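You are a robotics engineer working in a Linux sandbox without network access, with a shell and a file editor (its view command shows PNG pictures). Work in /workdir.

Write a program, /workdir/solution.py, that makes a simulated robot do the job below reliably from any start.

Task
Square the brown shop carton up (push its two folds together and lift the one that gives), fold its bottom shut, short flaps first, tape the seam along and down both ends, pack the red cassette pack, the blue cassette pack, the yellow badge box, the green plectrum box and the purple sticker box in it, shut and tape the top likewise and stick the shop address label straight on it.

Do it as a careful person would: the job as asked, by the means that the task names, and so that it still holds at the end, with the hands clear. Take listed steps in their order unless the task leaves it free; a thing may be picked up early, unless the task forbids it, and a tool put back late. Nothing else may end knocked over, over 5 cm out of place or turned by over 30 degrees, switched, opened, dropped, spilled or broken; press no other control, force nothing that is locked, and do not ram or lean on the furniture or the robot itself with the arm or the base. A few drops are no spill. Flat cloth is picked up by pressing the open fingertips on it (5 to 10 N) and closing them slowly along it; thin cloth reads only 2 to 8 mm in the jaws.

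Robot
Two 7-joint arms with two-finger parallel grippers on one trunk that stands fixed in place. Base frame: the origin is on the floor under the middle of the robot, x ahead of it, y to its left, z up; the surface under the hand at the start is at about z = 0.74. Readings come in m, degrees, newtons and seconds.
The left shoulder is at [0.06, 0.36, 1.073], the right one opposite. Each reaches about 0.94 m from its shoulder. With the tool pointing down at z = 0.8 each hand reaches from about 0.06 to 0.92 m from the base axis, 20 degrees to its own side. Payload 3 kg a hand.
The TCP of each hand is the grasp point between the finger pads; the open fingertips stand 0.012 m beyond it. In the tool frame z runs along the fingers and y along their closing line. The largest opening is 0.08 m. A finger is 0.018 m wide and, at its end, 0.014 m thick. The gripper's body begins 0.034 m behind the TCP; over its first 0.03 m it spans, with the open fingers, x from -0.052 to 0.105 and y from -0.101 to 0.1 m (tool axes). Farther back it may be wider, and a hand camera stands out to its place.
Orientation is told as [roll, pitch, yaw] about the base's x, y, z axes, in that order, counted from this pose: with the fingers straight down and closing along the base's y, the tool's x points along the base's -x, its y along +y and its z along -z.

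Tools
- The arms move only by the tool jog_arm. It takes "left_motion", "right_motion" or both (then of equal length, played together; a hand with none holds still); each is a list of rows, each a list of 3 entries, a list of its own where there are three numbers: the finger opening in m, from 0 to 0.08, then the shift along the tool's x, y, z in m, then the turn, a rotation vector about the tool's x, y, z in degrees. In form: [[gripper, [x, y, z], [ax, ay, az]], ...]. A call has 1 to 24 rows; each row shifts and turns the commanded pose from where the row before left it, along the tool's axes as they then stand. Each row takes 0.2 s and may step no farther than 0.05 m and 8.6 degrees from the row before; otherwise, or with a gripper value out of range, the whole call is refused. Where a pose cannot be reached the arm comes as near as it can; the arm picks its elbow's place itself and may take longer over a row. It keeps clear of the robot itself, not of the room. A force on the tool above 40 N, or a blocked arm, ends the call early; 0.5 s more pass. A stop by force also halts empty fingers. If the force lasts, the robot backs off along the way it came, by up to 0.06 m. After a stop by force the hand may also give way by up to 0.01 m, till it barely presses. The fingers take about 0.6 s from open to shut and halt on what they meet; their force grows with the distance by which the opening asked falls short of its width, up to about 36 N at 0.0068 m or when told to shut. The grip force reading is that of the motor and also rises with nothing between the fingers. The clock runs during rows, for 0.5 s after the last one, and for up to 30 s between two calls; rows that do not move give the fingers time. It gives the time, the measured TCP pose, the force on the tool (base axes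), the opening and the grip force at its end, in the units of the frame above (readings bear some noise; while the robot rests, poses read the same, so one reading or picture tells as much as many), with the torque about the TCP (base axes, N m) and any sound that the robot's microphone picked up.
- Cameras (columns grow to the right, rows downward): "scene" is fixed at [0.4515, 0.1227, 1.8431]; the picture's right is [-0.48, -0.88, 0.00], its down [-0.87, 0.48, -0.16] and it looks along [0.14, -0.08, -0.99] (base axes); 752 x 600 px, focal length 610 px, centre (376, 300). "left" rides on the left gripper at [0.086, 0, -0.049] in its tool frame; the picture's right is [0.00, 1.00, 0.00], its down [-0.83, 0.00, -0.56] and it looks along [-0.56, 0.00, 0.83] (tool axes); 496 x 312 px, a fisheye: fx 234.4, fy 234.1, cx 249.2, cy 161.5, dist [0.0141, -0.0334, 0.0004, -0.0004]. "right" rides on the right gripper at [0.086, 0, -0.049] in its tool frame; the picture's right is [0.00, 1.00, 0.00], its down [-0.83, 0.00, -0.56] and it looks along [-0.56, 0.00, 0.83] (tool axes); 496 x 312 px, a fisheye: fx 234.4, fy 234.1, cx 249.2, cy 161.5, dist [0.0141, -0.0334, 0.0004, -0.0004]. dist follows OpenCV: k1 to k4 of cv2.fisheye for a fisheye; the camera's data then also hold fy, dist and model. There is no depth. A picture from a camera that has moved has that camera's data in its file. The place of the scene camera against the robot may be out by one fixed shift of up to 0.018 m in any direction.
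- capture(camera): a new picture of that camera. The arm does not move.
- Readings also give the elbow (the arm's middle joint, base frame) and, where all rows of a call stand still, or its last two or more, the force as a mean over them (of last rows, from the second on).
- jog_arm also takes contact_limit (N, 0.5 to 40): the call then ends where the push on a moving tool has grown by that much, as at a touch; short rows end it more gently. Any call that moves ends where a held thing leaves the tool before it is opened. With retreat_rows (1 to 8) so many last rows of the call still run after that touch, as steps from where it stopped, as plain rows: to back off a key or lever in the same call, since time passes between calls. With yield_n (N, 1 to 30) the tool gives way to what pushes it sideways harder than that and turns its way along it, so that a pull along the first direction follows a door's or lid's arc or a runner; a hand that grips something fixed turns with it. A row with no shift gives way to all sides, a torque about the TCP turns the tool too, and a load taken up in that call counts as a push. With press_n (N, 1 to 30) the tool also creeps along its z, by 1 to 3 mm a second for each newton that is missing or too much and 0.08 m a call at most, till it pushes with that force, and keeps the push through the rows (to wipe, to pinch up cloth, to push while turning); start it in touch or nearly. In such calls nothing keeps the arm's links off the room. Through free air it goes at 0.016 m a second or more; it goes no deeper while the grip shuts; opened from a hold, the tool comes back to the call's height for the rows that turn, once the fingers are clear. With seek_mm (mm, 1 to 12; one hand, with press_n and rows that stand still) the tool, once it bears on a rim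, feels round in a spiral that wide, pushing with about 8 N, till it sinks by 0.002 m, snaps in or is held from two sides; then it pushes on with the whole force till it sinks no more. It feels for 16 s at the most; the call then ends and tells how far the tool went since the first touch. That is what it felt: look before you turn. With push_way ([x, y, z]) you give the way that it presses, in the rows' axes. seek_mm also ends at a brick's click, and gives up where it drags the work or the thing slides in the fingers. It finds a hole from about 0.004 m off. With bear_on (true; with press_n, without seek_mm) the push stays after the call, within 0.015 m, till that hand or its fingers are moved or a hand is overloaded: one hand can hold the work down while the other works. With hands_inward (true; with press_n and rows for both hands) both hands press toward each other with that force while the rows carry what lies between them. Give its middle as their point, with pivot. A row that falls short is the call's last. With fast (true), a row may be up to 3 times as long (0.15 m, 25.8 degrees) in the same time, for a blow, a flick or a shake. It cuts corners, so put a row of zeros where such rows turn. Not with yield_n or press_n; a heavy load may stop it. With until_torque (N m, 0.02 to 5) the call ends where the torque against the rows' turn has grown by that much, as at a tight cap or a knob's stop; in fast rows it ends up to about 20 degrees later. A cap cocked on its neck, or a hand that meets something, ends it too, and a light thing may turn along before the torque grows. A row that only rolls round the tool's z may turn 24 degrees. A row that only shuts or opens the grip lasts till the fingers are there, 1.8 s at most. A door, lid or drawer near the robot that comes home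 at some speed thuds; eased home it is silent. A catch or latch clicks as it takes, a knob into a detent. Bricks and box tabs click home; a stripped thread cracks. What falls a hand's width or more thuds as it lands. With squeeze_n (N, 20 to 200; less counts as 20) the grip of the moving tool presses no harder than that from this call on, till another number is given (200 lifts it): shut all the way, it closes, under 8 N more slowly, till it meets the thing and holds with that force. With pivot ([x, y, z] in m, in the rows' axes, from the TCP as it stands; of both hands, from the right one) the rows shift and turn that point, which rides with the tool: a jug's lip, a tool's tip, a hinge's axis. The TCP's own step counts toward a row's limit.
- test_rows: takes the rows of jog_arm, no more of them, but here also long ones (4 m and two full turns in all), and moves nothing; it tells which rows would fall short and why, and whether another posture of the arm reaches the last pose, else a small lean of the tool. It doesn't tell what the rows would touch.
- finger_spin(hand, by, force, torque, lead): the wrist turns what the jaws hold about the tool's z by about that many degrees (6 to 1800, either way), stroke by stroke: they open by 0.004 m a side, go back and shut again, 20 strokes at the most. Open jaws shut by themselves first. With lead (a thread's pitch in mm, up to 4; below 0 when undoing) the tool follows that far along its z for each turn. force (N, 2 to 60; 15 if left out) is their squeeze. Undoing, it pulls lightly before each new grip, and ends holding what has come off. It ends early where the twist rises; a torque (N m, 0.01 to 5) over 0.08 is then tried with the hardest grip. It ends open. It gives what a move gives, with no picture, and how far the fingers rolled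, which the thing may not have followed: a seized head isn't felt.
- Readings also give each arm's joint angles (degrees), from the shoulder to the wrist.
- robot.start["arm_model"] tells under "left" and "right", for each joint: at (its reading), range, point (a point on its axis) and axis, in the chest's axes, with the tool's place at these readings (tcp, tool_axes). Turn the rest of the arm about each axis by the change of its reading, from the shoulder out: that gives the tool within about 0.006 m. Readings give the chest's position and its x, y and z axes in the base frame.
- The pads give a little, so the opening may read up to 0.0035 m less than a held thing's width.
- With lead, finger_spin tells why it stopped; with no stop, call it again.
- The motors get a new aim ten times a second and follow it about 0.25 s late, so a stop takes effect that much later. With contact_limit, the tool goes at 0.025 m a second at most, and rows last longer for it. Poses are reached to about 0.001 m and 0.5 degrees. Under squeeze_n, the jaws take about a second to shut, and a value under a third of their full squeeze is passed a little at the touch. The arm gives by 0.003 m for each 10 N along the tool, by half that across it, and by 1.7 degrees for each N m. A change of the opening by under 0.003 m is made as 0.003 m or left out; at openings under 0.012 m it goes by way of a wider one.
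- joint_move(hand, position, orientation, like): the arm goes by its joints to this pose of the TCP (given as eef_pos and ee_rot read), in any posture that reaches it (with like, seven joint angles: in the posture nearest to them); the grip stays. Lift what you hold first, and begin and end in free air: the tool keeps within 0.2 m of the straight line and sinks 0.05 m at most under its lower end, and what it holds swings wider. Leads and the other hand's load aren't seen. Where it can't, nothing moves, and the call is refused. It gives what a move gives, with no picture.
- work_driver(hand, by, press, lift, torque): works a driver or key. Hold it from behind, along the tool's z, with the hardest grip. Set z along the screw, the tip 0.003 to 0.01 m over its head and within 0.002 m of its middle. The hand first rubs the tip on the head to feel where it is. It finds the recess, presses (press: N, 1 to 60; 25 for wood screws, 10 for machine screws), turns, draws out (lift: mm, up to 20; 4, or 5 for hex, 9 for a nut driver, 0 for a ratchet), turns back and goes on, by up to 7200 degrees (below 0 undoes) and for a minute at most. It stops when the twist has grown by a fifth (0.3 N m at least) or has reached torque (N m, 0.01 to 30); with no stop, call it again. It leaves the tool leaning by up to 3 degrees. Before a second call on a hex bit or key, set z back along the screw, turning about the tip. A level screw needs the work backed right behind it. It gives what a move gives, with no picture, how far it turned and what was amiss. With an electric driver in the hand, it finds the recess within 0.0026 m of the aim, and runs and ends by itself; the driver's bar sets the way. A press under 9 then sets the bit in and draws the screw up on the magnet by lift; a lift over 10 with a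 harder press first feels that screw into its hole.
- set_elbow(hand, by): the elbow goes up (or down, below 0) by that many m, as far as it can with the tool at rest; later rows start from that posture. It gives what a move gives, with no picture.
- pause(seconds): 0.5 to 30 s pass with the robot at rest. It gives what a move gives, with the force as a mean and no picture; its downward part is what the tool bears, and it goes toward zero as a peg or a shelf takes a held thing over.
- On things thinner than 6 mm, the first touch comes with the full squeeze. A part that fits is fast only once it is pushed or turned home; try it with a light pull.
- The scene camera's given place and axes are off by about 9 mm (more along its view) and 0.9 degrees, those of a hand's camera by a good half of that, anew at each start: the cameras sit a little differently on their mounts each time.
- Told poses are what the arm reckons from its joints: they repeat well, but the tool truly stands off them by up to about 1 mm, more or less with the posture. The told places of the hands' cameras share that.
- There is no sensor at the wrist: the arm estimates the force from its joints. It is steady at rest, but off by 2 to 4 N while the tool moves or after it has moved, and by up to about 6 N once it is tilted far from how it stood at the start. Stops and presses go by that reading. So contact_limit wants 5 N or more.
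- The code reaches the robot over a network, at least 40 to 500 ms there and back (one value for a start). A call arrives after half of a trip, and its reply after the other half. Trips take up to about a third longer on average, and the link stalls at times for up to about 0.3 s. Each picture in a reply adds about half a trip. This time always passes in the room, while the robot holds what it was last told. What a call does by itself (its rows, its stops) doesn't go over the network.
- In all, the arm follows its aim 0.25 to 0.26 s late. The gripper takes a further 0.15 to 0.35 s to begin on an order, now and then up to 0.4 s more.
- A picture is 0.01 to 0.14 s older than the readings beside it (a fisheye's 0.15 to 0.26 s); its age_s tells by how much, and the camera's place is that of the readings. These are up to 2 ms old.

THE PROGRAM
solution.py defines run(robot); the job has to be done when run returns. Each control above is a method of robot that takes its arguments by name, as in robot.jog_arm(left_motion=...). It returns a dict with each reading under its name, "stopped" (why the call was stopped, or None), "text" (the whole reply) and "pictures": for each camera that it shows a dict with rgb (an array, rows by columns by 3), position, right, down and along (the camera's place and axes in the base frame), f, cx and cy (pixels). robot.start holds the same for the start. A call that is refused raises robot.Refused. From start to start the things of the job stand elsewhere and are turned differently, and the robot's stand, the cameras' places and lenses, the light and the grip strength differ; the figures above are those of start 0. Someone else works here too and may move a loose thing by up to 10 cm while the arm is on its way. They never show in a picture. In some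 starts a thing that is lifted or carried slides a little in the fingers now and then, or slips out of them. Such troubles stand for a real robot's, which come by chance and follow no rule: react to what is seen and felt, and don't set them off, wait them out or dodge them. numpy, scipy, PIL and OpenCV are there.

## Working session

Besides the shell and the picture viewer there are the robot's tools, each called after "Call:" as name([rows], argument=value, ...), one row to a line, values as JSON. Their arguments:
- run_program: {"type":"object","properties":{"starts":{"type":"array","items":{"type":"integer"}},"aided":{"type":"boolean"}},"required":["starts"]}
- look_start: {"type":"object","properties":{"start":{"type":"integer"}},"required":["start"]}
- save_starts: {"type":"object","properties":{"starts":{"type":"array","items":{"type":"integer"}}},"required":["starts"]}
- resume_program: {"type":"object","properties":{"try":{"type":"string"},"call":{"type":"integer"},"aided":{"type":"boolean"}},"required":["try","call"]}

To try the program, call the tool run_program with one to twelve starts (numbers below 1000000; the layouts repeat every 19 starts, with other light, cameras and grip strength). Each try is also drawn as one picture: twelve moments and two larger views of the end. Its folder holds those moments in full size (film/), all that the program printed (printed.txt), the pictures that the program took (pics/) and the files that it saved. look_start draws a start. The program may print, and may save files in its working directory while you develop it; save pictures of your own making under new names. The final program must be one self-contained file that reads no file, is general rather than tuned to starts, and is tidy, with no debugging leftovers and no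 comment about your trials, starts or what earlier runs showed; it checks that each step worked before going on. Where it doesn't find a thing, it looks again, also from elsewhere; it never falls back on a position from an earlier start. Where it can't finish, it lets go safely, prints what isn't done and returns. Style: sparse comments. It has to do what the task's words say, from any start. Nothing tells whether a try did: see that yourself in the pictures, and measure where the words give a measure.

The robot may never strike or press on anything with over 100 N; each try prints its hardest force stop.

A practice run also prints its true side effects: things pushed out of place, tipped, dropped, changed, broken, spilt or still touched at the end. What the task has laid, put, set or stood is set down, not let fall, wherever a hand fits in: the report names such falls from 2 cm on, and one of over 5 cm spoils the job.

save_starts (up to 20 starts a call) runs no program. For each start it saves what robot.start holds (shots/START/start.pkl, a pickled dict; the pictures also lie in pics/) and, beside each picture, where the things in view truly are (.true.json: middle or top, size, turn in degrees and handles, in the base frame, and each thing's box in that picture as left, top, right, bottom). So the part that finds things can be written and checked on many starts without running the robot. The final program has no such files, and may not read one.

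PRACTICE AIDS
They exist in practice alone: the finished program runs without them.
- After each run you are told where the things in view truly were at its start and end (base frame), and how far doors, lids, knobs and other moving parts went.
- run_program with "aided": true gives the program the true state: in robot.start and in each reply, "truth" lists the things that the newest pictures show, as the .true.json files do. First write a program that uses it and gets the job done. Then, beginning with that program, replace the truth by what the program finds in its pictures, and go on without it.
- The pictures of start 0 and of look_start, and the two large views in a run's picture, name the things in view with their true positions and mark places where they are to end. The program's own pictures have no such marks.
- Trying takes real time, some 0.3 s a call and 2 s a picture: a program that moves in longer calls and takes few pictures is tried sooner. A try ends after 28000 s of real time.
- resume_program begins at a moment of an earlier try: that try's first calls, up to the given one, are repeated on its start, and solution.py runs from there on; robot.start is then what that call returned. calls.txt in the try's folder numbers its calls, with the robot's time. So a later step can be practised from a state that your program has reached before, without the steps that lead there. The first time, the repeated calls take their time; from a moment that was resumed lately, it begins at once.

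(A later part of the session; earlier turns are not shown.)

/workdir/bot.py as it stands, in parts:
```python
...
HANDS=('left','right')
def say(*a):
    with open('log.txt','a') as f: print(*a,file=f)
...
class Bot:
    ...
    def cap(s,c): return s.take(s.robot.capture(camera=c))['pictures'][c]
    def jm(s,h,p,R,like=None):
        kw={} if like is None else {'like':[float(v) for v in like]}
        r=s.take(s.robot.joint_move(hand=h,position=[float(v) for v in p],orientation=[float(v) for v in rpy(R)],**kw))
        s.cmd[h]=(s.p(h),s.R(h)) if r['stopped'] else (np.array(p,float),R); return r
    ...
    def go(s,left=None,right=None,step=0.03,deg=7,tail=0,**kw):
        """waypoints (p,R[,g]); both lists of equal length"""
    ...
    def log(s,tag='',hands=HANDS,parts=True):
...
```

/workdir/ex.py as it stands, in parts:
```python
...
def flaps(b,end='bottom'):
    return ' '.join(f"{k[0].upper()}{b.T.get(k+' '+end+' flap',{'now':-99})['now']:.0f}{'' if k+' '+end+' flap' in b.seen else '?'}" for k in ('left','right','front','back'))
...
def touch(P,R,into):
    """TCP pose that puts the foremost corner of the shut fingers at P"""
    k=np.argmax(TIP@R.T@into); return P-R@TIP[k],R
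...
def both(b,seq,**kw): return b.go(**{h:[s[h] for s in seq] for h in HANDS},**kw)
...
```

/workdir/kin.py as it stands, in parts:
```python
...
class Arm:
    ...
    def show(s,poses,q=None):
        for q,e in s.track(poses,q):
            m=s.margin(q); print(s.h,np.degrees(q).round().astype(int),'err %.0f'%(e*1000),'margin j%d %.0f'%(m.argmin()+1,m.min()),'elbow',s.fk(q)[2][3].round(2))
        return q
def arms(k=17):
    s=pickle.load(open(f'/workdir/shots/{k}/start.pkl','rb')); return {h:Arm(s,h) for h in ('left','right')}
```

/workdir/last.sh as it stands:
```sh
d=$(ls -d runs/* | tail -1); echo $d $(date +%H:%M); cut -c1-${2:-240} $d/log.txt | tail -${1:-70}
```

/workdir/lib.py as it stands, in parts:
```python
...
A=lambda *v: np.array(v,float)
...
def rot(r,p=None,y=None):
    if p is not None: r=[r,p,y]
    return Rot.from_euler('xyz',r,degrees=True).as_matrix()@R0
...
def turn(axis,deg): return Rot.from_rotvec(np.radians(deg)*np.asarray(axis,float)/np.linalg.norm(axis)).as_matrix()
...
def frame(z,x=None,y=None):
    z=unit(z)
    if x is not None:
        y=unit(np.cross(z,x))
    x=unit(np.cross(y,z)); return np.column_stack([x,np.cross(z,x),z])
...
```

```bash
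cd /workdir
tail -1 runs/056_start17/calls.txt; cat > t1.py <<'E'
from kin import *
a=arms()
for h,y in (('left',0.0),('right',-0.15)):
    for sgn in (1,-1):
        print(h,sgn)
        a[h].show([(A(0.53,y,1.0),rot(0,0,sgn*t)) for t in (0,90,180)]+[(A(0.53,-0.08,0.9),rot(0,0,sgn*180))])
E
python3 t1.py; python3 - <<'E'
import json
for t in json.load(open('/workdir/shots/17/pics/000_scene.true.json')): print(t)
E
```

```text
175 341.8 s capture
left 1
left [ 16  13  23 114  -6  54  42] err 0 margin j4 60 elbow [0.19 0.29 1.36]
left [ 56  12 -19 114   5  54 119] err 27 margin j7 0 elbow [0.16 0.26 1.37]
left [ 102   93 -109  108   88  109  119] err 287 margin j7 0 elbow [0.07 0.03 1.08]
left [104  89 -93 100  89  93 119] err 339 margin j7 0 elbow [0.07 0.03 1.08]
left -1
left [ 16  13  23 114  -6  54  42] err 0 margin j4 60 elbow [0.19 0.29 1.36]
left [  7  14  32 114  -9  55 -46] err 0 margin j4 60 elbow [0.2  0.3  1.36]
left [  -3   16   43  114  -13   55 -134] err 0 margin j4 60 elbow [0.21 0.31 1.36]
left [  10   34   37  105  -27   50 -120] err 0 margin j2 65 elbow [0.28 0.27 1.3 ]
right 1
right [ 25  -1  -1 131   0  50  24] err 0 margin j4 43 elbow [ 0.13 -0.33  1.39]
right [ 25  -1  -1 131   0  50 -66] err 0 margin j4 43 elbow [ 0.13 -0.33  1.39]
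right [  26   -1   -1  131    0   50 -156] err 0 margin j4 43 elbow [ 0.13 -0.33  1.39]
right [  28   14    2  128   -1   38 -149] err 0 margin j4 46 elbow [ 0.2  -0.28  1.36]
right -1
right [ 25  -1  -1 131   0  50  24] err 0 margin j4 43 elbow [ 0.13 -0.33  1.39]
right [ 23  -1   1 131   0  50 114] err 0 margin j7 5 elbow [ 0.13 -0.33  1.39]
right [  3  -1  21 131   0  50 119] err 444 margin j7 0 elbow [ 0.13 -0.33  1.39]
right [106  80 -90 121  81  85 119] err 243 margin j7 0 elbow [ 0.05 -0.04  1.13]
time_s
things
```

```bash
cd /workdir; cat > solution.py <<'E'
import sys; sys.path.insert(0,'/workdir')
from ex import *
def run(robot):
    b=Bot(robot); b.g={'left':0.0,'right':0.0}
    def J(): say('   ',b.r['left_joint angles'],b.r['right_joint angles'])
    c=A(0.466,-0.080,0.790); a=np.radians(-83.8); u=A(np.cos(a),np.sin(a),0); v=np.cross(Z,u)
    def st(t): b.log(t,parts=False); say('   ',flaps(b,'top'),b.T['carton']['centre'],b.T['carton']['yaw'])
    def inner(out,half,hz,ang,up=0,gap=0,r=0.058,lean=0.1):
        a=np.radians(ang); nn=-out*np.cos(a)+Z*np.sin(a)
        R=frame(-Z-out*lean,x=out)
        P=c+half*out+hz*Z+r*(Z*np.cos(a)+out*np.sin(a))+(gap+0.0015)*nn
        p,R=touch(P,R,-nn); return p+up*Z,R,0.0
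    S=lambda *a,**k:{h:inner(s*u,0.11,0.044,*a,**k) for h,s in zip(HANDS,(-1,1))}
    L=lambda *a,**k:{h:inner(s*v,0.08,0.048,*a,**k) for h,s in zip(HANDS,(-1,1))}
    both(b,[{h:(b.cmd[h][0]+0.1*Z,None) for h in HANDS}])
    H=S(0,0.13,0.01)
    b.jm('left',H['left'][0]-0.05*u,H['left'][1],like=[7,14,32,114,-9,55,-46]); b.jm('right',H['right'][0]+0.05*u,H['right'][1],like=[25,-1,-1,131,0,50,-66]); J()
    both(b,[S(0,0.05,0.008),S(0,0,0.008)]); st('in')
    for a0,a1 in [(0,45),(45,90),(90,110),(110,125)]:
        both(b,[S(x) for x in np.linspace(a0,a1,6)],step=0.01,tail=2); st(f'a{a1}')
    both(b,[S(x) for x in np.linspace(125,60,8)]+[S(60,0.2)],step=0.015); b.cap('scene'); st('rel')
    def ring(t,rad=0.13):
        o={}
        for h,s in zip(HANDS,(-1,1)):
            out=turn(Z,t)@u*s; o[h]=(c+rad*out+0.25*Z,frame(-Z-0.1*out,x=out))
        return o
    both(b,[ring(t) for t in (0,30,60,90)]); J()
    both(b,[L(0,0.05,0.008),L(0,0,0.008)]); st('in'); J()
    for a0,a1 in [(0,45),(45,90),(90,105)]:
        both(b,[L(x) for x in np.linspace(a0,a1,6)],step=0.01,tail=2); st(f'a{a1}')
    both(b,[L(x) for x in np.linspace(105,45,8)]+[L(45,0.15)],step=0.015); b.cap('scene'); st('rel')
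    both(b,[ring(90,0.15),ring(60,0.17),ring(30,0.2),ring(0,0.3)]); b.cap('scene'); st('end')
    say([ (n,t) for n,t in b.T.items() if 'pack' in n or 'box' in n])
E
```

```text
(no output)
```

Call:
resume_program(try="056_start17", call=175, aided=true)

```text
start 17: the program crashed; ended at 374 s after 12 calls; force stops 0; side effects: none; picture: runs/057_start17/film.png
truly, at the start (base frame, m): brown shop carton middle [0.472, 0.066, 0.742], turned -92.0 degrees; red cassette pack middle [0.381, 0.33, 0.775], turned -93.0 degrees; brown shop carton inside top [0.43, 0.068, 0.823], turned -92.0 degrees; blue cassette pack middle [0.549, 0.438, 0.775], turned 129.0 degrees; yellow badge box middle [0.57, 0.323, 0.757], turned 136.0 degrees; green plectrum box middle [0.79, -0.01, 0.753], turned 125.0 degrees; purple sticker box middle [0.768, -0.171, 0.755], turned -30.0 degrees; shop address label middle [0.677, 0.302, 0.815], turned -74.0 degrees; brown shop carton back top flap middle [0.555, -0.097, 0.751], turned to 0.0 degrees (shut 90.0, open 0.0); brown shop carton back wall middle [0.466, -0.094, 0.751], turned to 178.0 degrees (shut 90.0, open 0.0); brown shop carton right top flap middle [0.55, -0.127, 0.745], turned to -0.0 degrees (shut 90.0, open 0.0); brown shop carton right wall middle [0.465, -0.124, 0.745], turned to 2.0 degrees (shut 90.0, open 0.0); brown shop carton front top flap middle [0.561, 0.063, 0.742], turned to 0.0 degrees (shut 90.0, open 0.0); brown shop carton left top flap middle [0.558, 0.093, 0.748], turned to 0.0 degrees (shut 90.0, open 0.0); brown shop carton left wall middle [0.473, 0.096, 0.748], turned to 2.0 degrees (shut 90.0, open 0.0); brown shop carton back bottom flap middle [0.377, -0.09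, 0.751], turned to 0.0 degrees (shut 90.0, open 0.0)
truly, at the end (base frame, m): brown shop carton middle [0.546, -0.07, 0.79], turned -84.0 degrees; red cassette pack middle [0.381, 0.33, 0.775], turned -93.0 degrees; blue cassette pack middle [0.549, 0.438, 0.775], turned 129.0 degrees; yellow badge box middle [0.57, 0.323, 0.757], turned 136.0 degrees; green plectrum box middle [0.79, -0.01, 0.753], turned 125.0 degrees; purple sticker box middle [0.768, -0.171, 0.755], turned -30.0 degrees; shop address label middle [0.677, 0.302, 0.815], turned -74.0 degrees; brown shop carton front top flap middle [0.546, -0.07, 0.879], turned to 0.7 degrees (shut 90.0, open 0.0); brown shop carton back top flap middle [0.384, -0.092, 0.879], turned to 0.9 degrees (shut 90.0, open 0.0); brown shop carton back wall middle [0.384, -0.092, 0.79], turned to 92.2 degrees (shut 90.0, open 0.0); brown shop carton right top flap middle [0.481, -0.229, 0.85], turned to -66.9 degrees (shut 90.0, open 0.0); brown shop carton left top flap middle [0.449, 0.067, 0.85], turned to -66.5 degrees (shut 90.0, open 0.0); brown shop carton right wall middle [0.476, -0.192, 0.79], turned to 87.8 degrees (shut 90.0, open 0.0); brown shop carton left wall middle [0.454, 0.03, 0.79], turned to 87.8 degrees (shut 90.0, open 0.0); brown shop carton front bottom flap middle [0.505, -0.074, 0.742], turned to 90.1 degrees (shut 90.0, open 0.0); brown shop carton back bottom flap middle [0.424, -0.088, 0.742], turned to 90.1 degrees (shut 90.0, open 0.0)
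truly, parts that move: brown shop carton back top flap turns from 90 (shut) to 0 (open) degrees: 0 at the start, 0 to 1.6 on the way, 0.9 at the end; brown shop carton back wall turns from 90 (shut) to 0 (open) degrees: 178 at the start, 92.2 to 178 on the way, 92.2 at the end; brown shop carton right top flap turns from 90 (shut) to 0 (open) degrees: -0 at the start, -125.6 to 0.4 on the way, -66.9 at the end; brown shop carton right wall turns from 90 (shut) to 0 (open) degrees: 2 at the start, 2 to 87.8 on the way, 87.8 at the end; brown shop carton front top flap turns from 90 (shut) to 0 (open) degrees: 0 at the start, 0 to 0.7 on the way, 0.7 at the end; brown shop carton left top flap turns from 90 (shut) to 0 (open) degrees: 0 at the start, -125.4 to 0.1 on the way, -66.5 at the end; brown shop carton left wall turns from 90 (shut) to 0 (open) degrees: 2 at the start, 2 to 87.8 on the way, 87.8 at the end; brown shop carton back bottom flap turns from 90 (shut) to 0 (open) degrees: 0 at the start, 0 to 90.2 on the way, 90.1 at the end
Traceback (most recent call last):
  File "solution.py", line 28, in run
    both(b,[L(0,0.05,0.008),L(0,0,0.008)]); st('in'); J()
    ~~~~^^^^^^^^^^^^^^^^^^^^^^^^^^^^^^^^^^
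  File "/workdir/ex.py", line 21, in both
    def both(b,seq,**kw): return b.go(**{h:[s[h] for s in seq] for h in HANDS},**kw)
                                 ~~~~^^^^^^^^^^^^^^^^^^^^^^^^^^^^^^^^^^^^^^^^^^^^^^^
  File "/workdir/bot.py", line 64, in go
    if s.strict and e>0.012 and 'press_n' not in kw: s.log('abort'); say(s.r[h+'_joint angles']); raise Abort()
                                                                                                  ^^^^^^^^^^^^^
bot.Abort
```

```bash
cd /workdir; ./last.sh 70 900
```

```text
runs/057_start17 00:53
    [17.1, -7.5, 18.0, 133.5, 8.6, 50.3, -54.0] [22.3, -17.9, -5.3, 143.9, 5.0, 52.9, -82.0]
351.6 in |L 468,13,905 F-1,-1,2 w0 |R 464,-174,905 F-1,1,-0 w0
    L-0 R0 F1 B1 [0.547, -0.069, 0.79] -84.0
353.8 a45 |L 463,62,890 F-0,-4,4 w0 |R 470,-222,890 F-1,3,3 w0
    L-43 R-42 F1 B1 [0.547, -0.069, 0.79] -84.0
355.9 a90 |L 461,81,850 F-1,2,4 w0 |R 472,-241,850 F-0,-0,3 w0
    L-89 R-89 F1 B1 [0.547, -0.069, 0.79] -84.0
358.4 a110 |L 460,95,829 F-1,-1,5 w0 |R 474,-255,828 F1,-1,3 w0
    L-109 R-110 F1 B1 [0.547, -0.069, 0.79] -84.0
360.6 a125 |L 460,89,814 F-1,1,4 w0 |R 473,-249,815 F0,-2,2 w0
    L-125 R-126 F1? B1? [0.547, -0.069, 0.79] -84.0
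365.8 rel |L 462,72,1077 F-1,0,0 w0 |R 470,-232,1077 F-0,1,-1 w0
    L-66 R-67 F1 B1 [0.546, -0.07, 0.79] -84.0
    [5.7, -3.0, 53.9, 126.0, -3.6, 53.7, 67.8] [25.8, 15.4, 2.8, 101.8, 1.5, 68.2, -158.5]
   off left 0.1405 ['left hand out of reach, approached as far as the arm can: row 1 (row 1: the arm would meet the other arm; short by 0.019 m and 0.0 degrees)']
373.8 abort |L 342,-93,1034 F0,-0,2 w0 |R 578,-70,1019 F-1,-0,-1 w0 | BT1 BW92 FB90 FT1 LT-66 LW88 RT-67 RW88 in[0.465, -0.078, 0.748] -84.0 left hand out of reach, approached as far as the arm can: row 1 (row 1: the arm would meet the other arm; short by 0.019 m and 0.0 degrees)
[5.5, -2.0, 53.8, 126.3, -4.6, 52.7, 67.9]
```

```bash
cd /workdir; cat > solution.py <<'E'
import sys; sys.path.insert(0,'/workdir')
from ex import *
def run(robot):
    b=Bot(robot); b.g={'left':0.0,'right':0.0}
    def J(): say('   ',b.r['left_joint angles'],b.r['right_joint angles'])
    c=A(0.465,-0.081,0.790); a=np.radians(-84); u=A(np.cos(a),np.sin(a),0); v=np.cross(Z,u)
    def st(t): b.log(t,parts=False); say('   ',flaps(b,'top'),b.T['carton']['centre'],b.T['carton']['yaw'])
    def at(h,long,ang,side,up=0,gap=0,d=0.02):
        s=1 if h=='right' else -1
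        out=-s*v if long else s*u; hinge=c+(0.08*out+0.048*Z+s*0.035*u if long else 0.11*out+0.044*Z)
        a=np.radians(ang); e=Z*np.cos(a)+out*np.sin(a); nn=side*(out*np.cos(a)-Z*np.sin(a))
        R=frame(-Z-s*u*0.25-(0.15*out if long else 0.3*out*(side>0)),x=s*u)
        if R[:,2]@nn>0:
            p,_=touch(hinge+0.08*e+(gap+0.0015)*nn,R,-nn); p=p+d*R[:,2]
        else: p,_=touch(hinge+(0.08-d)*e+(gap+0.0015)*nn,R,-nn)
        return p+up*Z,R,0.0
    L=lambda *a,**k:{h:at(h,True,*a,**k) for h in HANDS}
    both(b,[L(0,-1,0.06,0.008)]); J(); both(b,[L(0,-1,0,0.008)]); st('in'); J()
    for a0,a1 in [(0,20),(20,45),(45,90),(90,110)]:
        both(b,[L(x,-1) for x in np.linspace(a0,a1,6)],step=0.01,tail=2); st(f'a{a1}')
    both(b,[L(x,-1) for x in np.linspace(110,45,8)]+[L(45,-1,0.15)],step=0.015); b.cap('scene'); st('rel')
    b.go(left=(A(0.45,0.3,1.05),rot(0,20,0),0.08),right=(A(0.45,-0.35,1.05),rot(0,20,0))); b.cap('scene'); b.cap('left'); st('end')
    say([ (n,t) for n,t in b.T.items() if 'pack' in n or 'box' in n])
E
cat runs/057_start17/calls.txt | tail -5
```

```text
183 360.6 s jog_arm
184 365.8 s jog_arm
185 365.8 s capture
186 370.2 s jog_arm
187 373.8 s jog_arm
```

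Call:
resume_program(try="057_start17", call=185, aided=true)

```text
start 17: the program ran to its end; ended at 387 s after 11 calls; force stops 0; side effects: none; picture: runs/058_start17/film.png
truly, at the start (base frame, m): brown shop carton middle [0.472, 0.066, 0.742], turned -92.0 degrees; red cassette pack middle [0.381, 0.33, 0.775], turned -93.0 degrees; brown shop carton inside top [0.43, 0.068, 0.823], turned -92.0 degrees; blue cassette pack middle [0.549, 0.438, 0.775], turned 129.0 degrees; yellow badge box middle [0.57, 0.323, 0.757], turned 136.0 degrees; green plectrum box middle [0.79, -0.01, 0.753], turned 125.0 degrees; purple sticker box middle [0.768, -0.171, 0.755], turned -30.0 degrees; shop address label middle [0.677, 0.302, 0.815], turned -74.0 degrees; brown shop carton back top flap middle [0.555, -0.097, 0.751], turned to 0.0 degrees (shut 90.0, open 0.0); brown shop carton back wall middle [0.466, -0.094, 0.751], turned to 178.0 degrees (shut 90.0, open 0.0); brown shop carton right top flap middle [0.55, -0.127, 0.745], turned to -0.0 degrees (shut 90.0, open 0.0); brown shop carton right wall middle [0.465, -0.124, 0.745], turned to 2.0 degrees (shut 90.0, open 0.0); brown shop carton front top flap middle [0.561, 0.063, 0.742], turned to 0.0 degrees (shut 90.0, open 0.0); brown shop carton left top flap middle [0.558, 0.093, 0.748], turned to 0.0 degrees (shut 90.0, open 0.0); brown shop carton left wall middle [0.473, 0.096, 0.748], turned to 2.0 degrees (shut 90.0, open 0.0); brown shop carton back bottom flap middle [0.377, -0.09, 0.751], turned to 0.0 degrees (shut 90.0, open 0.0)
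truly, at the end (base frame, m): brown shop carton middle [0.549, -0.076, 0.79], turned -90.0 degrees; red cassette pack middle [0.381, 0.33, 0.775], turned -93.0 degrees; brown shop carton inside top [0.468, -0.077, 0.748], turned -90.0 degrees; blue cassette pack middle [0.549, 0.438, 0.775], turned 129.0 degrees; yellow badge box middle [0.57, 0.323, 0.757], turned 136.0 degrees; green plectrum box middle [0.79, -0.01, 0.753], turned 125.0 degrees; purple sticker box middle [0.768, -0.171, 0.755], turned -30.0 degrees; shop address label middle [0.677, 0.302, 0.815], turned -74.0 degrees; brown shop carton right top flap middle [0.47, -0.229, 0.85], turned to -66.5 degrees (shut 90.0, open 0.0); brown shop carton right wall middle [0.468, -0.192, 0.79], turned to 87.8 degrees (shut 90.0, open 0.0); brown shop carton left top flap middle [0.465, 0.069, 0.851], turned to -66.0 degrees (shut 90.0, open 0.0); brown shop carton back top flap middle [0.351, -0.083, 0.86], turned to -57.8 degrees (shut 90.0, open 0.0); red tape gun middle [0.622, -0.436, 0.769], turned 29.0 degrees; brown shop carton front top flap middle [0.584, -0.076, 0.86], turned to -57.2 degrees (shut 90.0, open 0.0); brown shop carton right bottom flap middle [0.467, -0.151, 0.745], turned to 89.8 degrees (shut 90.0, open 0.0); brown shop carton left wall middle [0.467, 0.032, 0.79], turned to 87.8 degrees (shut 90.0, open 0.0)
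truly, parts that move: brown shop carton back top flap turns from 90 (shut) to 0 (open) degrees: 0 at the start, -110.9 to 0.9 on the way, -57.8 at the end; brown shop carton back wall turns from 90 (shut) to 0 (open) degrees: 178 at the start, 92.2 to 178 on the way, 92.2 at the end; brown shop carton right top flap turns from 90 (shut) to 0 (open) degrees: -0 at the start, -125.6 to 0.4 on the way, -66.5 at the end; brown shop carton right wall turns from 90 (shut) to 0 (open) degrees: 2 at the start, 2 to 87.8 on the way, 87.8 at the end; brown shop carton front top flap turns from 90 (shut) to 0 (open) degrees: 0 at the start, -109.8 to 0.7 on the way, -57.2 at the end; brown shop carton left top flap turns from 90 (shut) to 0 (open) degrees: 0 at the start, -125.4 to 0 on the way, -66 at the end; brown shop carton left wall turns from 90 (shut) to 0 (open) degrees: 2 at the start, 2 to 87.8 on the way, 87.8 at the end; brown shop carton back bottom flap turns from 90 (shut) to 0 (open) degrees: 0 at the start, 0 to 90.2 on the way, 90.1 at the end
```

```bash
cd /workdir; ./last.sh 70 1200
```

```text
runs/058_start17 00:56
    [19.5, 15.4, 18.9, 116.3, 14.9, 46.4, -55.5] [31.0, -17.2, 1.7, 158.3, 20.9, 26.5, -82.0]
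368.7 in |L 517,-35,910 F-1,-0,1 w0 |R 413,-129,910 F-1,-1,0 w0
    L-66 R-67 F1 B1 [0.546, -0.07, 0.79] -84.0
    [19.9, 21.4, 18.8, 118.1, 14.5, 38.9, -56.8] [36.0, -7.0, -0.8, 159.1, 31.0, 15.8, -91.0]
371.1 a20 |L 549,-45,912 F-7,-3,6 w0 |R 381,-119,912 F6,2,2 w0
    L-66 R-67 F-13 B-13 [0.547, -0.083, 0.79] -93.0
373.3 a45 |L 573,-43,900 F-4,-6,7 w0 |R 358,-121,900 F2,2,6 w0
    L-66 R-67 F-38 B-37 [0.547, -0.081, 0.79] -92.0
375.5 a90 |L 594,-39,858 F2,-2,7 w0 |R 338,-124,856 F-3,0,5 w0
    L-66 R-67 F-86 B-88 [0.548, -0.079, 0.79] -91.0
378.1 a110 |L 613,-37,833 F-2,-2,6 w0 |R 319,-126,832 F2,-1,7 w0
    L-66? R-67? F-110 B-111 [0.547, -0.079, 0.79] -91.0
382.5 rel |L 573,-41,1047 F-2,-1,2 w0 |R 357,-121,1047 F-0,-1,-0 w0
    L-66 R-66 F-57 B-58 [0.549, -0.076, 0.79] -90.0
386.3 end |L 450,300,1049 F-2,-2,1 w80 |R 450,-350,1049 F-1,0,-2 w0
    L-66 R-66 F-57 B-58 [0.549, -0.076, 0.79] -90.0
[('red cassette pack', {'name': 'red cassette pack', 'centre': [0.381, 0.33, 0.775], 'size': [0.109, 0.051, 0.07], 'yaw': -93.0, 'tilt': 0, 'foot_top_z': [0.74, 0.81]}), ('blue cassette pack', {'name': 'blue cassette pack', 'centre': [0.549, 0.438, 0.775], 'size': [0.109, 0.051, 0.07], 'yaw': 129.0, 'tilt': 0, 'foot_top_z': [0.74, 0.81]}), ('green plectrum box', {'name': 'green plectrum box', 'centre': [0.79, -0.01, 0.753], 'size': [0.056, 0.04, 0.026], 'yaw': 125.0, 'tilt': 0, 'foot_top_z': [0.74, 0.766]}), ('purple sticker box', {'name': 'purple sticker box', 'centre': [0.768, -0.171, 0.755], 'size': [0.06, 0.044, 0.03], 'yaw': -30.0, 'tilt': 0, 'foot_top_z': [0.74, 0.77]}), ('yellow badge box', {'name': 'yellow badge box', 'centre': [0.57, 0.323, 0.757], 'size': [0.07, 0.046, 0.034], 'yaw': 136.0, 'tilt': 0, 'foot_top_z': [0.74, 0.774]})]
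```

```bash
cd /workdir
tail -1 runs/058_start17/calls.txt; cat > solution.py <<'E'
import sys; sys.path.insert(0,'/workdir')
from ex import *
IT={'red cassette pack':((0.381,0.33),-93,(0.109,0.051,0.07)),'blue cassette pack':((0.549,0.438),129,(0.109,0.051,0.07)),'yellow badge box':((0.57,0.323),136,(0.07,0.046,0.034)),'green plectrum box':((0.79,-0.01),125,(0.056,0.04,0.026)),'purple sticker box':((0.768,-0.171),-30,(0.06,0.044,0.03))}
def run(robot):
    b=Bot(robot); b.g={'left':0.08,'right':0.0}
    c=A(0.4675,-0.079,0.790); cy=-90.3; a=np.radians(cy); u=A(np.cos(a),np.sin(a),0); v=np.cross(Z,u)
    def st(t): b.log(t,parts=False); say('   ',flaps(b,'top'),b.T['carton']['centre'],b.T['carton']['yaw'])
    yaw={'left':0,'right':0}
    def glide(h,p,y,g):
        p0=b.cmd[h][0]; n=int(abs(y-yaw[h])/60)+1
        b.go(**{h:[(p0+(p-p0)*i/n,rot(0,0,yaw[h]+(y-yaw[h])*i/n),g) for i in range(1,n+1)]},step=0.045,deg=8.5); yaw[h]=y
    # name, hand, grip depth of tips, off-centre (toward bump), u, v, z of TCP, roll, pitch, camera far
    for n,h,dep,off,uu,vv,zz,ro,pi,far in [('red cassette pack','left',0.022,0,0.059,0,0.817,15,0,0),('blue cassette pack','left',0.022,0,-0.059,0,0.819,-15,0,0),
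            ('yellow badge box','left',0.014,0.02,0,0.017,0.791,0,5,0),('green plectrum box','right',0.014,0.018,0,0.017,0.806,0,0,0),('purple sticker box','right',0.013,0.018,0,-0.017,0.791,0,5,1)]:
        xy,iy,sz=IT[n]; y=iy%180-(180 if h=='left' else 0); R=rot(0,0,y)
        G=A(*xy,0.74+sz[2]-dep+0.012)+off*R[:,0]
        glide(h,A(*G[:2],0.98),y,min(0.08,sz[1]+0.025)); b.go(**{h:(G,R)}); b.go(**{h:(G,R,0.0)},tail=6,squeeze_n=20); b.log('grip '+n,[h],False); say(b.r[h+'_grip_force'])
        b.go(**{h:(A(*G[:2],1.0),R)},tail=2); b.log('up',[h],False); say(b.r[h+'_force'])
        y=cy+90+(0 if not far else (-180 if h=='left' else 180)); P=c+uu*u+vv*v; P[2]=zz
        glide(h,A(*P[:2],1.0),y,0.0); R=rot(0,0,y); R=turn(v,-ro)@turn(R[:,1],pi)@R; say(R[:,2].round(2),R[:,0].round(2))
        b.go(**{h:[(P+0.12*Z-0.008*np.sign(uu)*u,R),(P+0.04*Z-0.008*np.sign(uu)*u,R)]}); b.go(**{h:(P,R)},step=0.01,tail=2); st('down')
        b.go(**{h:(P,R,sz[1]+0.006)},tail=4); st('open')
        b.go(**{h:[(P-0.04*R[:,2],R),(A(*P[:2],1.0),rot(0,0,y))]}); st('out'); say(b.T[n])
        if n.startswith('yellow') or n.startswith('purple'): glide(h,A(0.45,0.3 if h=='left' else -0.4,1.05),0,0.08)
    b.go(left=(A(0.4,-0.05,1.0),rot(0,20,0))); b.cap('left'); st('end')
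E
```

```text
196 386.5 s capture
```

Call:
resume_program(try="058_start17", call=196, aided=true)

```text
start 17: the program crashed; ended at 460 s after 29 calls; force stops 0; side effects: none; picture: runs/059_start17/film.png
truly, at the start (base frame, m): brown shop carton middle [0.472, 0.066, 0.742], turned -92.0 degrees; red cassette pack middle [0.381, 0.33, 0.775], turned -93.0 degrees; brown shop carton inside top [0.43, 0.068, 0.823], turned -92.0 degrees; blue cassette pack middle [0.549, 0.438, 0.775], turned 129.0 degrees; yellow badge box middle [0.57, 0.323, 0.757], turned 136.0 degrees; green plectrum box middle [0.79, -0.01, 0.753], turned 125.0 degrees; purple sticker box middle [0.768, -0.171, 0.755], turned -30.0 degrees; shop address label middle [0.677, 0.302, 0.815], turned -74.0 degrees; brown shop carton back top flap middle [0.555, -0.097, 0.751], turned to 0.0 degrees (shut 90.0, open 0.0); brown shop carton back wall middle [0.466, -0.094, 0.751], turned to 178.0 degrees (shut 90.0, open 0.0); brown shop carton right top flap middle [0.55, -0.127, 0.745], turned to -0.0 degrees (shut 90.0, open 0.0); brown shop carton right wall middle [0.465, -0.124, 0.745], turned to 2.0 degrees (shut 90.0, open 0.0); brown shop carton front top flap middle [0.561, 0.063, 0.742], turned to 0.0 degrees (shut 90.0, open 0.0); brown shop carton left top flap middle [0.558, 0.093, 0.748], turned to 0.0 degrees (shut 90.0, open 0.0); brown shop carton left wall middle [0.473, 0.096, 0.748], turned to 2.0 degrees (shut 90.0, open 0.0); brown shop carton back bottom flap middle [0.377, -0.09, 0.751], turned to 0.0 degrees (shut 90.0, open 0.0)
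truly, at the end (base frame, m): brown shop carton middle [0.549, -0.076, 0.79], turned -90.0 degrees; red cassette pack middle [0.465, -0.157, 0.782], turned -4.0 degrees; brown shop carton inside top [0.468, -0.077, 0.748], turned -90.0 degrees; blue cassette pack middle [0.464, -0.003, 0.782], turned -173.0 degrees; yellow badge box middle [0.5, -0.08, 0.761], turned 180.0 degrees; green plectrum box middle [0.79, -0.01, 0.753], turned 125.0 degrees; purple sticker box middle [0.768, -0.171, 0.755], turned -30.0 degrees; shop address label middle [0.677, 0.302, 0.815], turned -74.0 degrees; brown shop carton front top flap middle [0.584, -0.076, 0.86], turned to -57.2 degrees (shut 90.0, open 0.0); carton leaflet middle [0.965, -0.149, 0.873], turned -94.0 degrees; brown shop carton left top flap middle [0.465, 0.069, 0.851], turned to -66.0 degrees (shut 90.0, open 0.0); brown shop carton front bottom flap middle [0.509, -0.076, 0.742], turned to 90.0 degrees (shut 90.0, open 0.0); brown shop carton left wall middle [0.467, 0.032, 0.79], turned to 87.8 degrees (shut 90.0, open 0.0); label feeder middle [0.702, 0.31, 0.777], turned -74.0 degrees; brown shop carton right top flap middle [0.47, -0.229, 0.85], turned to -66.5 degrees (shut 90.0, open 0.0); brown shop carton left bottom flap middle [0.469, -0.008, 0.745], turned to 89.7 degrees (shut 90.0, open 0.0)
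truly, parts that move: brown shop carton back top flap turns from 90 (shut) to 0 (open) degrees: 0 at the start, -110.9 to 0.9 on the way, -57.7 at the end; brown shop carton back wall turns from 90 (shut) to 0 (open) degrees: 178 at the start, 92.2 to 178 on the way, 92.2 at the end; brown shop carton right top flap turns from 90 (shut) to 0 (open) degrees: -0 at the start, -66.9 to -0 on the way, -66.5 at the end; brown shop carton right wall turns from 90 (shut) to 0 (open) degrees: 2 at the start, 2 to 87.8 on the way, 87.8 at the end; brown shop carton front top flap turns from 90 (shut) to 0 (open) degrees: 0 at the start, -109.8 to 0.7 on the way, -57.2 at the end; brown shop carton left top flap turns from 90 (shut) to 0 (open) degrees: 0 at the start, -66.5 to 0 on the way, -66 at the end; brown shop carton left wall turns from 90 (shut) to 0 (open) degrees: 2 at the start, 2 to 87.8 on the way, 87.8 at the end; brown shop carton back bottom flap turns from 90 (shut) to 0 (open) degrees: 0 at the start, 0 to 90.1 on the way, 90 at the end
Traceback (most recent call last):
  File "solution.py", line 17, in run
    glide(h,A(*G[:2],0.98),y,min(0.08,sz[1]+0.025)); b.go(**{h:(G,R)}); b.go(**{h:(G,R,0.0)},tail=6,squeeze_n=20); b.log('grip '+n,[h],False); say(b.r[h+'_grip_force'])
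    ~~~~~^^^^^^^^^^^^^^^^^^^^^^^^^^^^^^^^^^^^^^^^^^
  File "solution.py", line 11, in glide
    b.go(**{h:[(p0+(p-p0)*i/n,rot(0,0,yaw[h]+(y-yaw[h])*i/n),g) for i in range(1,n+1)]},step=0.045,deg=8.5); yaw[h]=y
    ~~~~^^^^^^^^^^^^^^^^^^^^^^^^^^^^^^^^^^^^^^^^^^^^^^^^^^^^^^^^^^^^^^^^^^^^^^^^^^^^^^^^^^^^^^^^^^^^^^^^^^^
  File "/workdir/bot.py", line 64, in go
    if s.strict and e>0.012 and 'press_n' not in kw: s.log('abort'); say(s.r[h+'_joint angles']); raise Abort()
                                                                                                  ^^^^^^^^^^^^^
bot.Abort
```

```bash
cd /workdir; ./last.sh 90 220; ls runs/059*/pics | tail -3
```

```text
runs/059_start17 01:00
393.7 grip red cassette pack |L 382,329,800 F-1,-0,2 w51
21.5
396.1 up |L 381,330,1000 F-2,-0,-2 w51
[-1.7, -0.3, -1.7]
[-0.   -0.26 -0.97] [-1.    0.01 -0.  ]
402.9 down |L 467,-139,819 F1,-0,-0 w51 |R 450,-350,1050 F0,-0,-2 w0
    L-66? R-66 F-57 B-58 [0.549, -0.076, 0.79] -90.0
404.9 open |L 467,-139,819 F-1,-1,2 w57 |R 450,-350,1050 F0,-0,-2 w0
    L-66? R-66 F-57 B-58 [0.549, -0.076, 0.79] -90.0
406.9 out |L 467,-138,1002 F-1,-1,2 w57 |R 450,-350,1050 F0,-0,-1 w0
    L-66 R-66 F-57 B-58 [0.549, -0.076, 0.79] -90.0
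{'name': 'red cassette pack', 'centre': [0.466, -0.15, 0.782], 'size': [0.109, 0.051, 0.07], 'yaw': 0.0, 'tilt': 0, 'foot_top_z': [0.747, 0.817]}
416.0 grip blue cassette pack |L 550,437,801 F-2,-1,2 w51
22.0
418.4 up |L 549,437,1001 F1,-1,-0 w51
[0.7, -0.8, -0.2]
[ 0.    0.26 -0.97] [-1.    0.01  0.  ]
426.5 down |L 468,-20,821 F1,-2,-0 w51 |R 450,-350,1050 F1,0,-0 w0
    L-66 R-66? F-57 B-58 [0.549, -0.076, 0.79] -90.0
428.7 open |L 468,-20,821 F1,-2,0 w57 |R 450,-350,1050 F1,0,-0 w0
    L-66 R-66? F-57 B-58 [0.549, -0.076, 0.79] -90.0
430.7 out |L 467,-20,1002 F0,1,-2 w57 |R 450,-350,1050 F0,0,-1 w0
    L-66 R-66 F-57 B-58 [0.549, -0.076, 0.79] -90.0
{'name': 'blue cassette pack', 'centre': [0.464, -0.015, 0.782], 'size': [0.109, 0.051, 0.07], 'yaw': -180.0, 'tilt': 0, 'foot_top_z': [0.747, 0.817]}
439.0 grip yellow badge box |L 556,336,774 F-0,-2,2 w45
21.3
441.6 up |L 556,336,1002 F-1,-1,-0 w45
[-1.0, -1.1, -0.5]
[-0.09  0.   -1.  ] [-1.    0.01  0.09]
449.4 down |L 485,-80,796 F-1,-1,3 w45 |R 450,-350,1050 F0,0,-0 w0
    L-66? R-66? F-57 B-58? [0.549, -0.076, 0.79] -90.0
451.3 open |L 484,-80,794 F-1,-1,1 w52 |R 450,-350,1050 F0,1,-0 w0
    L-66? R-66? F-57 B-58? [0.549, -0.076, 0.79] -90.0
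453.5 out |L 483,-80,1003 F0,-1,1 w52 |R 450,-350,1050 F1,1,-0 w0
    L-66 R-66 F-57 B-58 [0.549, -0.076, 0.79] -90.0
{'name': 'yellow badge box', 'centre': [0.5, -0.08, 0.761], 'size': [0.07, 0.046, 0.034], 'yaw': 180.0, 'tilt': 0, 'foot_top_z': [0.743, 0.778]}
   off right 0.0155 ['right hand out of reach, approached as far as the arm can: row 16 (row 16: the arm is stretched; short by 0.015 m and 4.0 degrees)']
460.2 abort |L 450,299,1052 F-0,-1,1 w80 |R 789,-34,985 F-1,-1,-1 w65 | FB90 FT-57 LB90 LT-66 LW88 RT-66 in[0.468, -0.077, 0.748] -90.0 right hand out of reach, approached as far as the arm can: row 16 (row 16: the arm i
[18.2, 64.6, 18.9, 30.6, -17.3, 85.8, -93.5]
252_left.json
252_left.png
```

```bash
cd /workdir
cat lay.py; python3 - <<'E'
import json,glob,numpy as np
for k in range(19):
    T={}
    for f in glob.glob(f'/workdir/shots/{k}/pics/*.true.json'):
        for t in json.load(open(f))['things']: T[t['name']]=t
    o=''
    for n,t in T.items():
        if any(w in n for w in ('pack','box','gun','label','dispenser','leaflet')):
            c=np.array(t['centre'][:2]); d=min(np.linalg.norm(c-[0.06,s*0.36]) for s in (1,-1))
            o+=f" {n.split()[0][:3]}{n.split()[-1][:1]}({c[0]:.2f},{c[1]:.2f}|{d:.2f})"
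    print(k,o)
print(T.keys())
E
```

```text
from lib import *
import glob
def truth(k):
    T={}
    for f in glob.glob(f'/workdir/shots/{k}/pics/*.true.json'):
        for t in json.load(open(f))['things']: T[t['name']]=t
    return T
if __name__=='__main__':
    S=330; W=int(1.5*S); H=int(0.85*S); M=np.full((H*5,W*4,3),255,np.uint8)
    for k in range(19):
        T=truth(k); o=A(k%4*W,k//4*H)
        px=lambda p:tuple((o+A((0.75-p[1])*S,(1.05-p[0])*S)).astype(int).tolist())
        def rect(c,a,l,w,col,f=1):
            u=A(np.cos(np.radians(a)),np.sin(np.radians(a))); v=A(-u[1],u[0]); c=A(*c[:2])
            cv2.polylines(M,[np.array([px(c+i*l/2*u+j*w/2*v) for i,j in ((1,1),(1,-1),(-1,-1),(-1,1))])],True,col,f)
        for x in (0.3,0.5,0.7): cv2.line(M,px((x,0.74)),px((x,-0.74)),(225,225,225))
        for y in (-0.36,0,0.36): cv2.line(M,px((1.04,y)),px((0.2,y)),(225,225,225))
        cv2.rectangle(M,px((1.05,0.75)),px((0.2,-0.75)),(0,0,0)); cv2.putText(M,str(k),px((0.98,0.73)),0,0.6,(0,0,0),2)
        for n,t in T.items():
            if n=='brown shop carton':
                a=np.radians(t['yaw']); rect(A(*t['centre'][:2])+0.08*A(np.cos(a),np.sin(a)),t['yaw'],0.38,0.256,(30,90,160),2)
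            elif 'carton' not in n and 'size' in t:
                col={'red c':(0,0,255),'blue ':(255,0,0),'yello':(0,200,220),'green':(0,160,0),'purpl':(160,0,160),'red t':(0,100,255)}.get(n[:5],(90,90,90))
                rect(t['centre'],t['yaw'],*t['size'][:2],col,2)
    cv2.imwrite('v/a.png',M)
0  redp(0.40,0.14|0.40) blup(0.47,0.34|0.42) yelb(0.51,0.21|0.48) greb(0.73,0.29|0.68) purb(0.77,0.03|0.79) shol(0.76,0.15|0.73)
1  redp(0.58,0.21|0.54) blup(0.42,0.22|0.39) yelb(0.73,-0.01|0.76) greb(0.43,0.38|0.37) purb(0.79,-0.20|0.74) shol(0.74,0.18|0.70) redg(0.64,-0.46|0.59)
2  redp(0.57,0.25|0.52) blup(0.52,0.42|0.46) yelb(0.67,0.30|0.61) greb(0.71,0.41|0.65) purb(0.82,-0.08|0.81) shol(0.80,0.21|0.75)
3  redp(0.43,0.15|0.42) blup(0.47,0.36|0.41) yelb(0.67,0.01|0.70) greb(0.66,0.33|0.60) purb(0.76,-0.23|0.71) shol(0.61,0.20|0.58) labf(0.64,0.19|0.60)
4  redp(0.52,0.15|0.50) blup(0.50,0.31|0.44) yelb(0.76,-0.04|0.77) greb(0.76,0.22|0.72) purb(0.73,-0.18|0.69) shol(0.65,0.12|0.63) labf(0.67,0.12|0.66) redg(0.64,-0.45|0.58)
5  redp(0.44,0.10|0.46) blup(0.57,0.16|0.55) yelb(0.71,0.22|0.66) greb(0.68,-0.10|0.68) purb(0.78,-0.09|0.77) shol(0.72,0.06|0.72) redg(0.53,-0.60|0.52)
6  redp(0.45,0.20|0.42) blup(0.34,0.17|0.34) yelb(0.58,0.31|0.52) greb(0.69,0.28|0.64) purb(0.65,0.01|0.68) shol(0.64,0.12|0.62) labf(0.66,0.13|0.65) carl(0.91,-0.24|0.85)
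7  redp(0.38,0.25|0.34) blup(0.29,0.22|0.27) yelb(0.63,-0.07|0.64) greb(0.49,0.09|0.51) purb(0.59,-0.16|0.57) shol(0.60,0.07|0.62) labf(0.63,0.07|0.64)
8  redp(0.54,0.16|0.52) blup(0.81,0.21|0.77) yelb(0.62,0.32|0.56) greb(0.64,0.09|0.63) purb(0.75,-0.38|0.69) shol(0.84,0.07|0.83)
9  redp(0.48,0.04|0.53) blup(0.51,0.24|0.46) yelb(0.62,0.17|0.59) greb(0.37,-0.00|0.47) purb(0.77,-0.09|0.76) shol(0.72,0.03|0.74) labf(0.75,0.03|0.76)
10  redp(0.44,0.11|0.46) blup(0.45,0.20|0.43) yelb(0.68,-0.12|0.67) greb(0.67,0.16|0.64) purb(0.66,-0.31|0.61) shol(0.69,0.01|0.72) labf(0.72,0.00|0.75)
11  redp(0.51,0.28|0.45) blup(0.51,0.16|0.49) yelb(0.62,0.08|0.63) greb(0.82,0.19|0.78) purb(0.80,-0.34|0.74) shol(0.85,0.03|0.85)
12  redp(0.43,0.17|0.42) blup(0.34,0.19|0.32) yelb(0.60,0.10|0.60) greb(0.65,0.29|0.59) purb(0.70,-0.37|0.65) shol(0.71,0.09|0.71) labf(0.74,0.09|0.73)
13  redp(0.61,0.17|0.59) blup(0.59,0.39|0.53) yelb(0.82,0.01|0.84) greb(0.77,0.29|0.72) purb(0.90,-0.29|0.84) shol(0.84,0.13|0.81)
14  redp(0.52,0.31|0.46) blup(0.35,0.21|0.33) yelb(0.71,0.26|0.66) greb(0.62,0.42|0.57) purb(0.69,-0.16|0.66) shol(0.68,0.13|0.66) carl(0.90,-0.10|0.88) redg(0.48,-0.32|0.43) labf(0.70,0.13|0.68)
15  redp(0.31,0.12|0.35) blup(0.29,0.22|0.27) yelb(0.60,0.20|0.56) greb(0.52,0.04|0.56) purb(0.66,-0.22|0.62) shol(0.60,0.07|0.62) labf(0.63,0.07|0.64) carl(0.85,-0.28|0.79)
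16  redp(0.44,0.16|0.43) blup(0.38,0.32|0.32) yelb(0.62,0.29|0.57) greb(0.52,0.37|0.46) purb(0.71,-0.20|0.67) shol(0.70,0.17|0.67)
17  redp(0.38,0.33|0.32) blup(0.55,0.44|0.50) yelb(0.57,0.32|0.51) greb(0.79,-0.01|0.81) purb(0.77,-0.17|0.73) shol(0.68,0.30|0.62)
18  redp(0.59,0.09|0.59) blup(0.52,0.27|0.47) yelb(0.81,-0.04|0.82) greb(0.65,0.26|0.60) purb(0.80,-0.30|0.74) shol(0.72,0.12|0.71) labf(0.75,0.11|0.73)
dict_keys(['brown shop carton', 'red cassette pack', 'brown shop carton inside', 'blue cassette pack', 'yellow badge box', 'green plectrum box', 'purple sticker box', 'shop address label', 'brown shop carton back bottom flap', 'brown shop carton back wall', 'brown shop carton right bottom flap', 'brown shop carton right wall', 'label feeder', 'brown shop carton back top flap', 'brown shop carton right top flap', 'brown shop carton front bottom flap'])
```

```bash
cd /workdir; python3 lay.py
```

```text
(no output)
```

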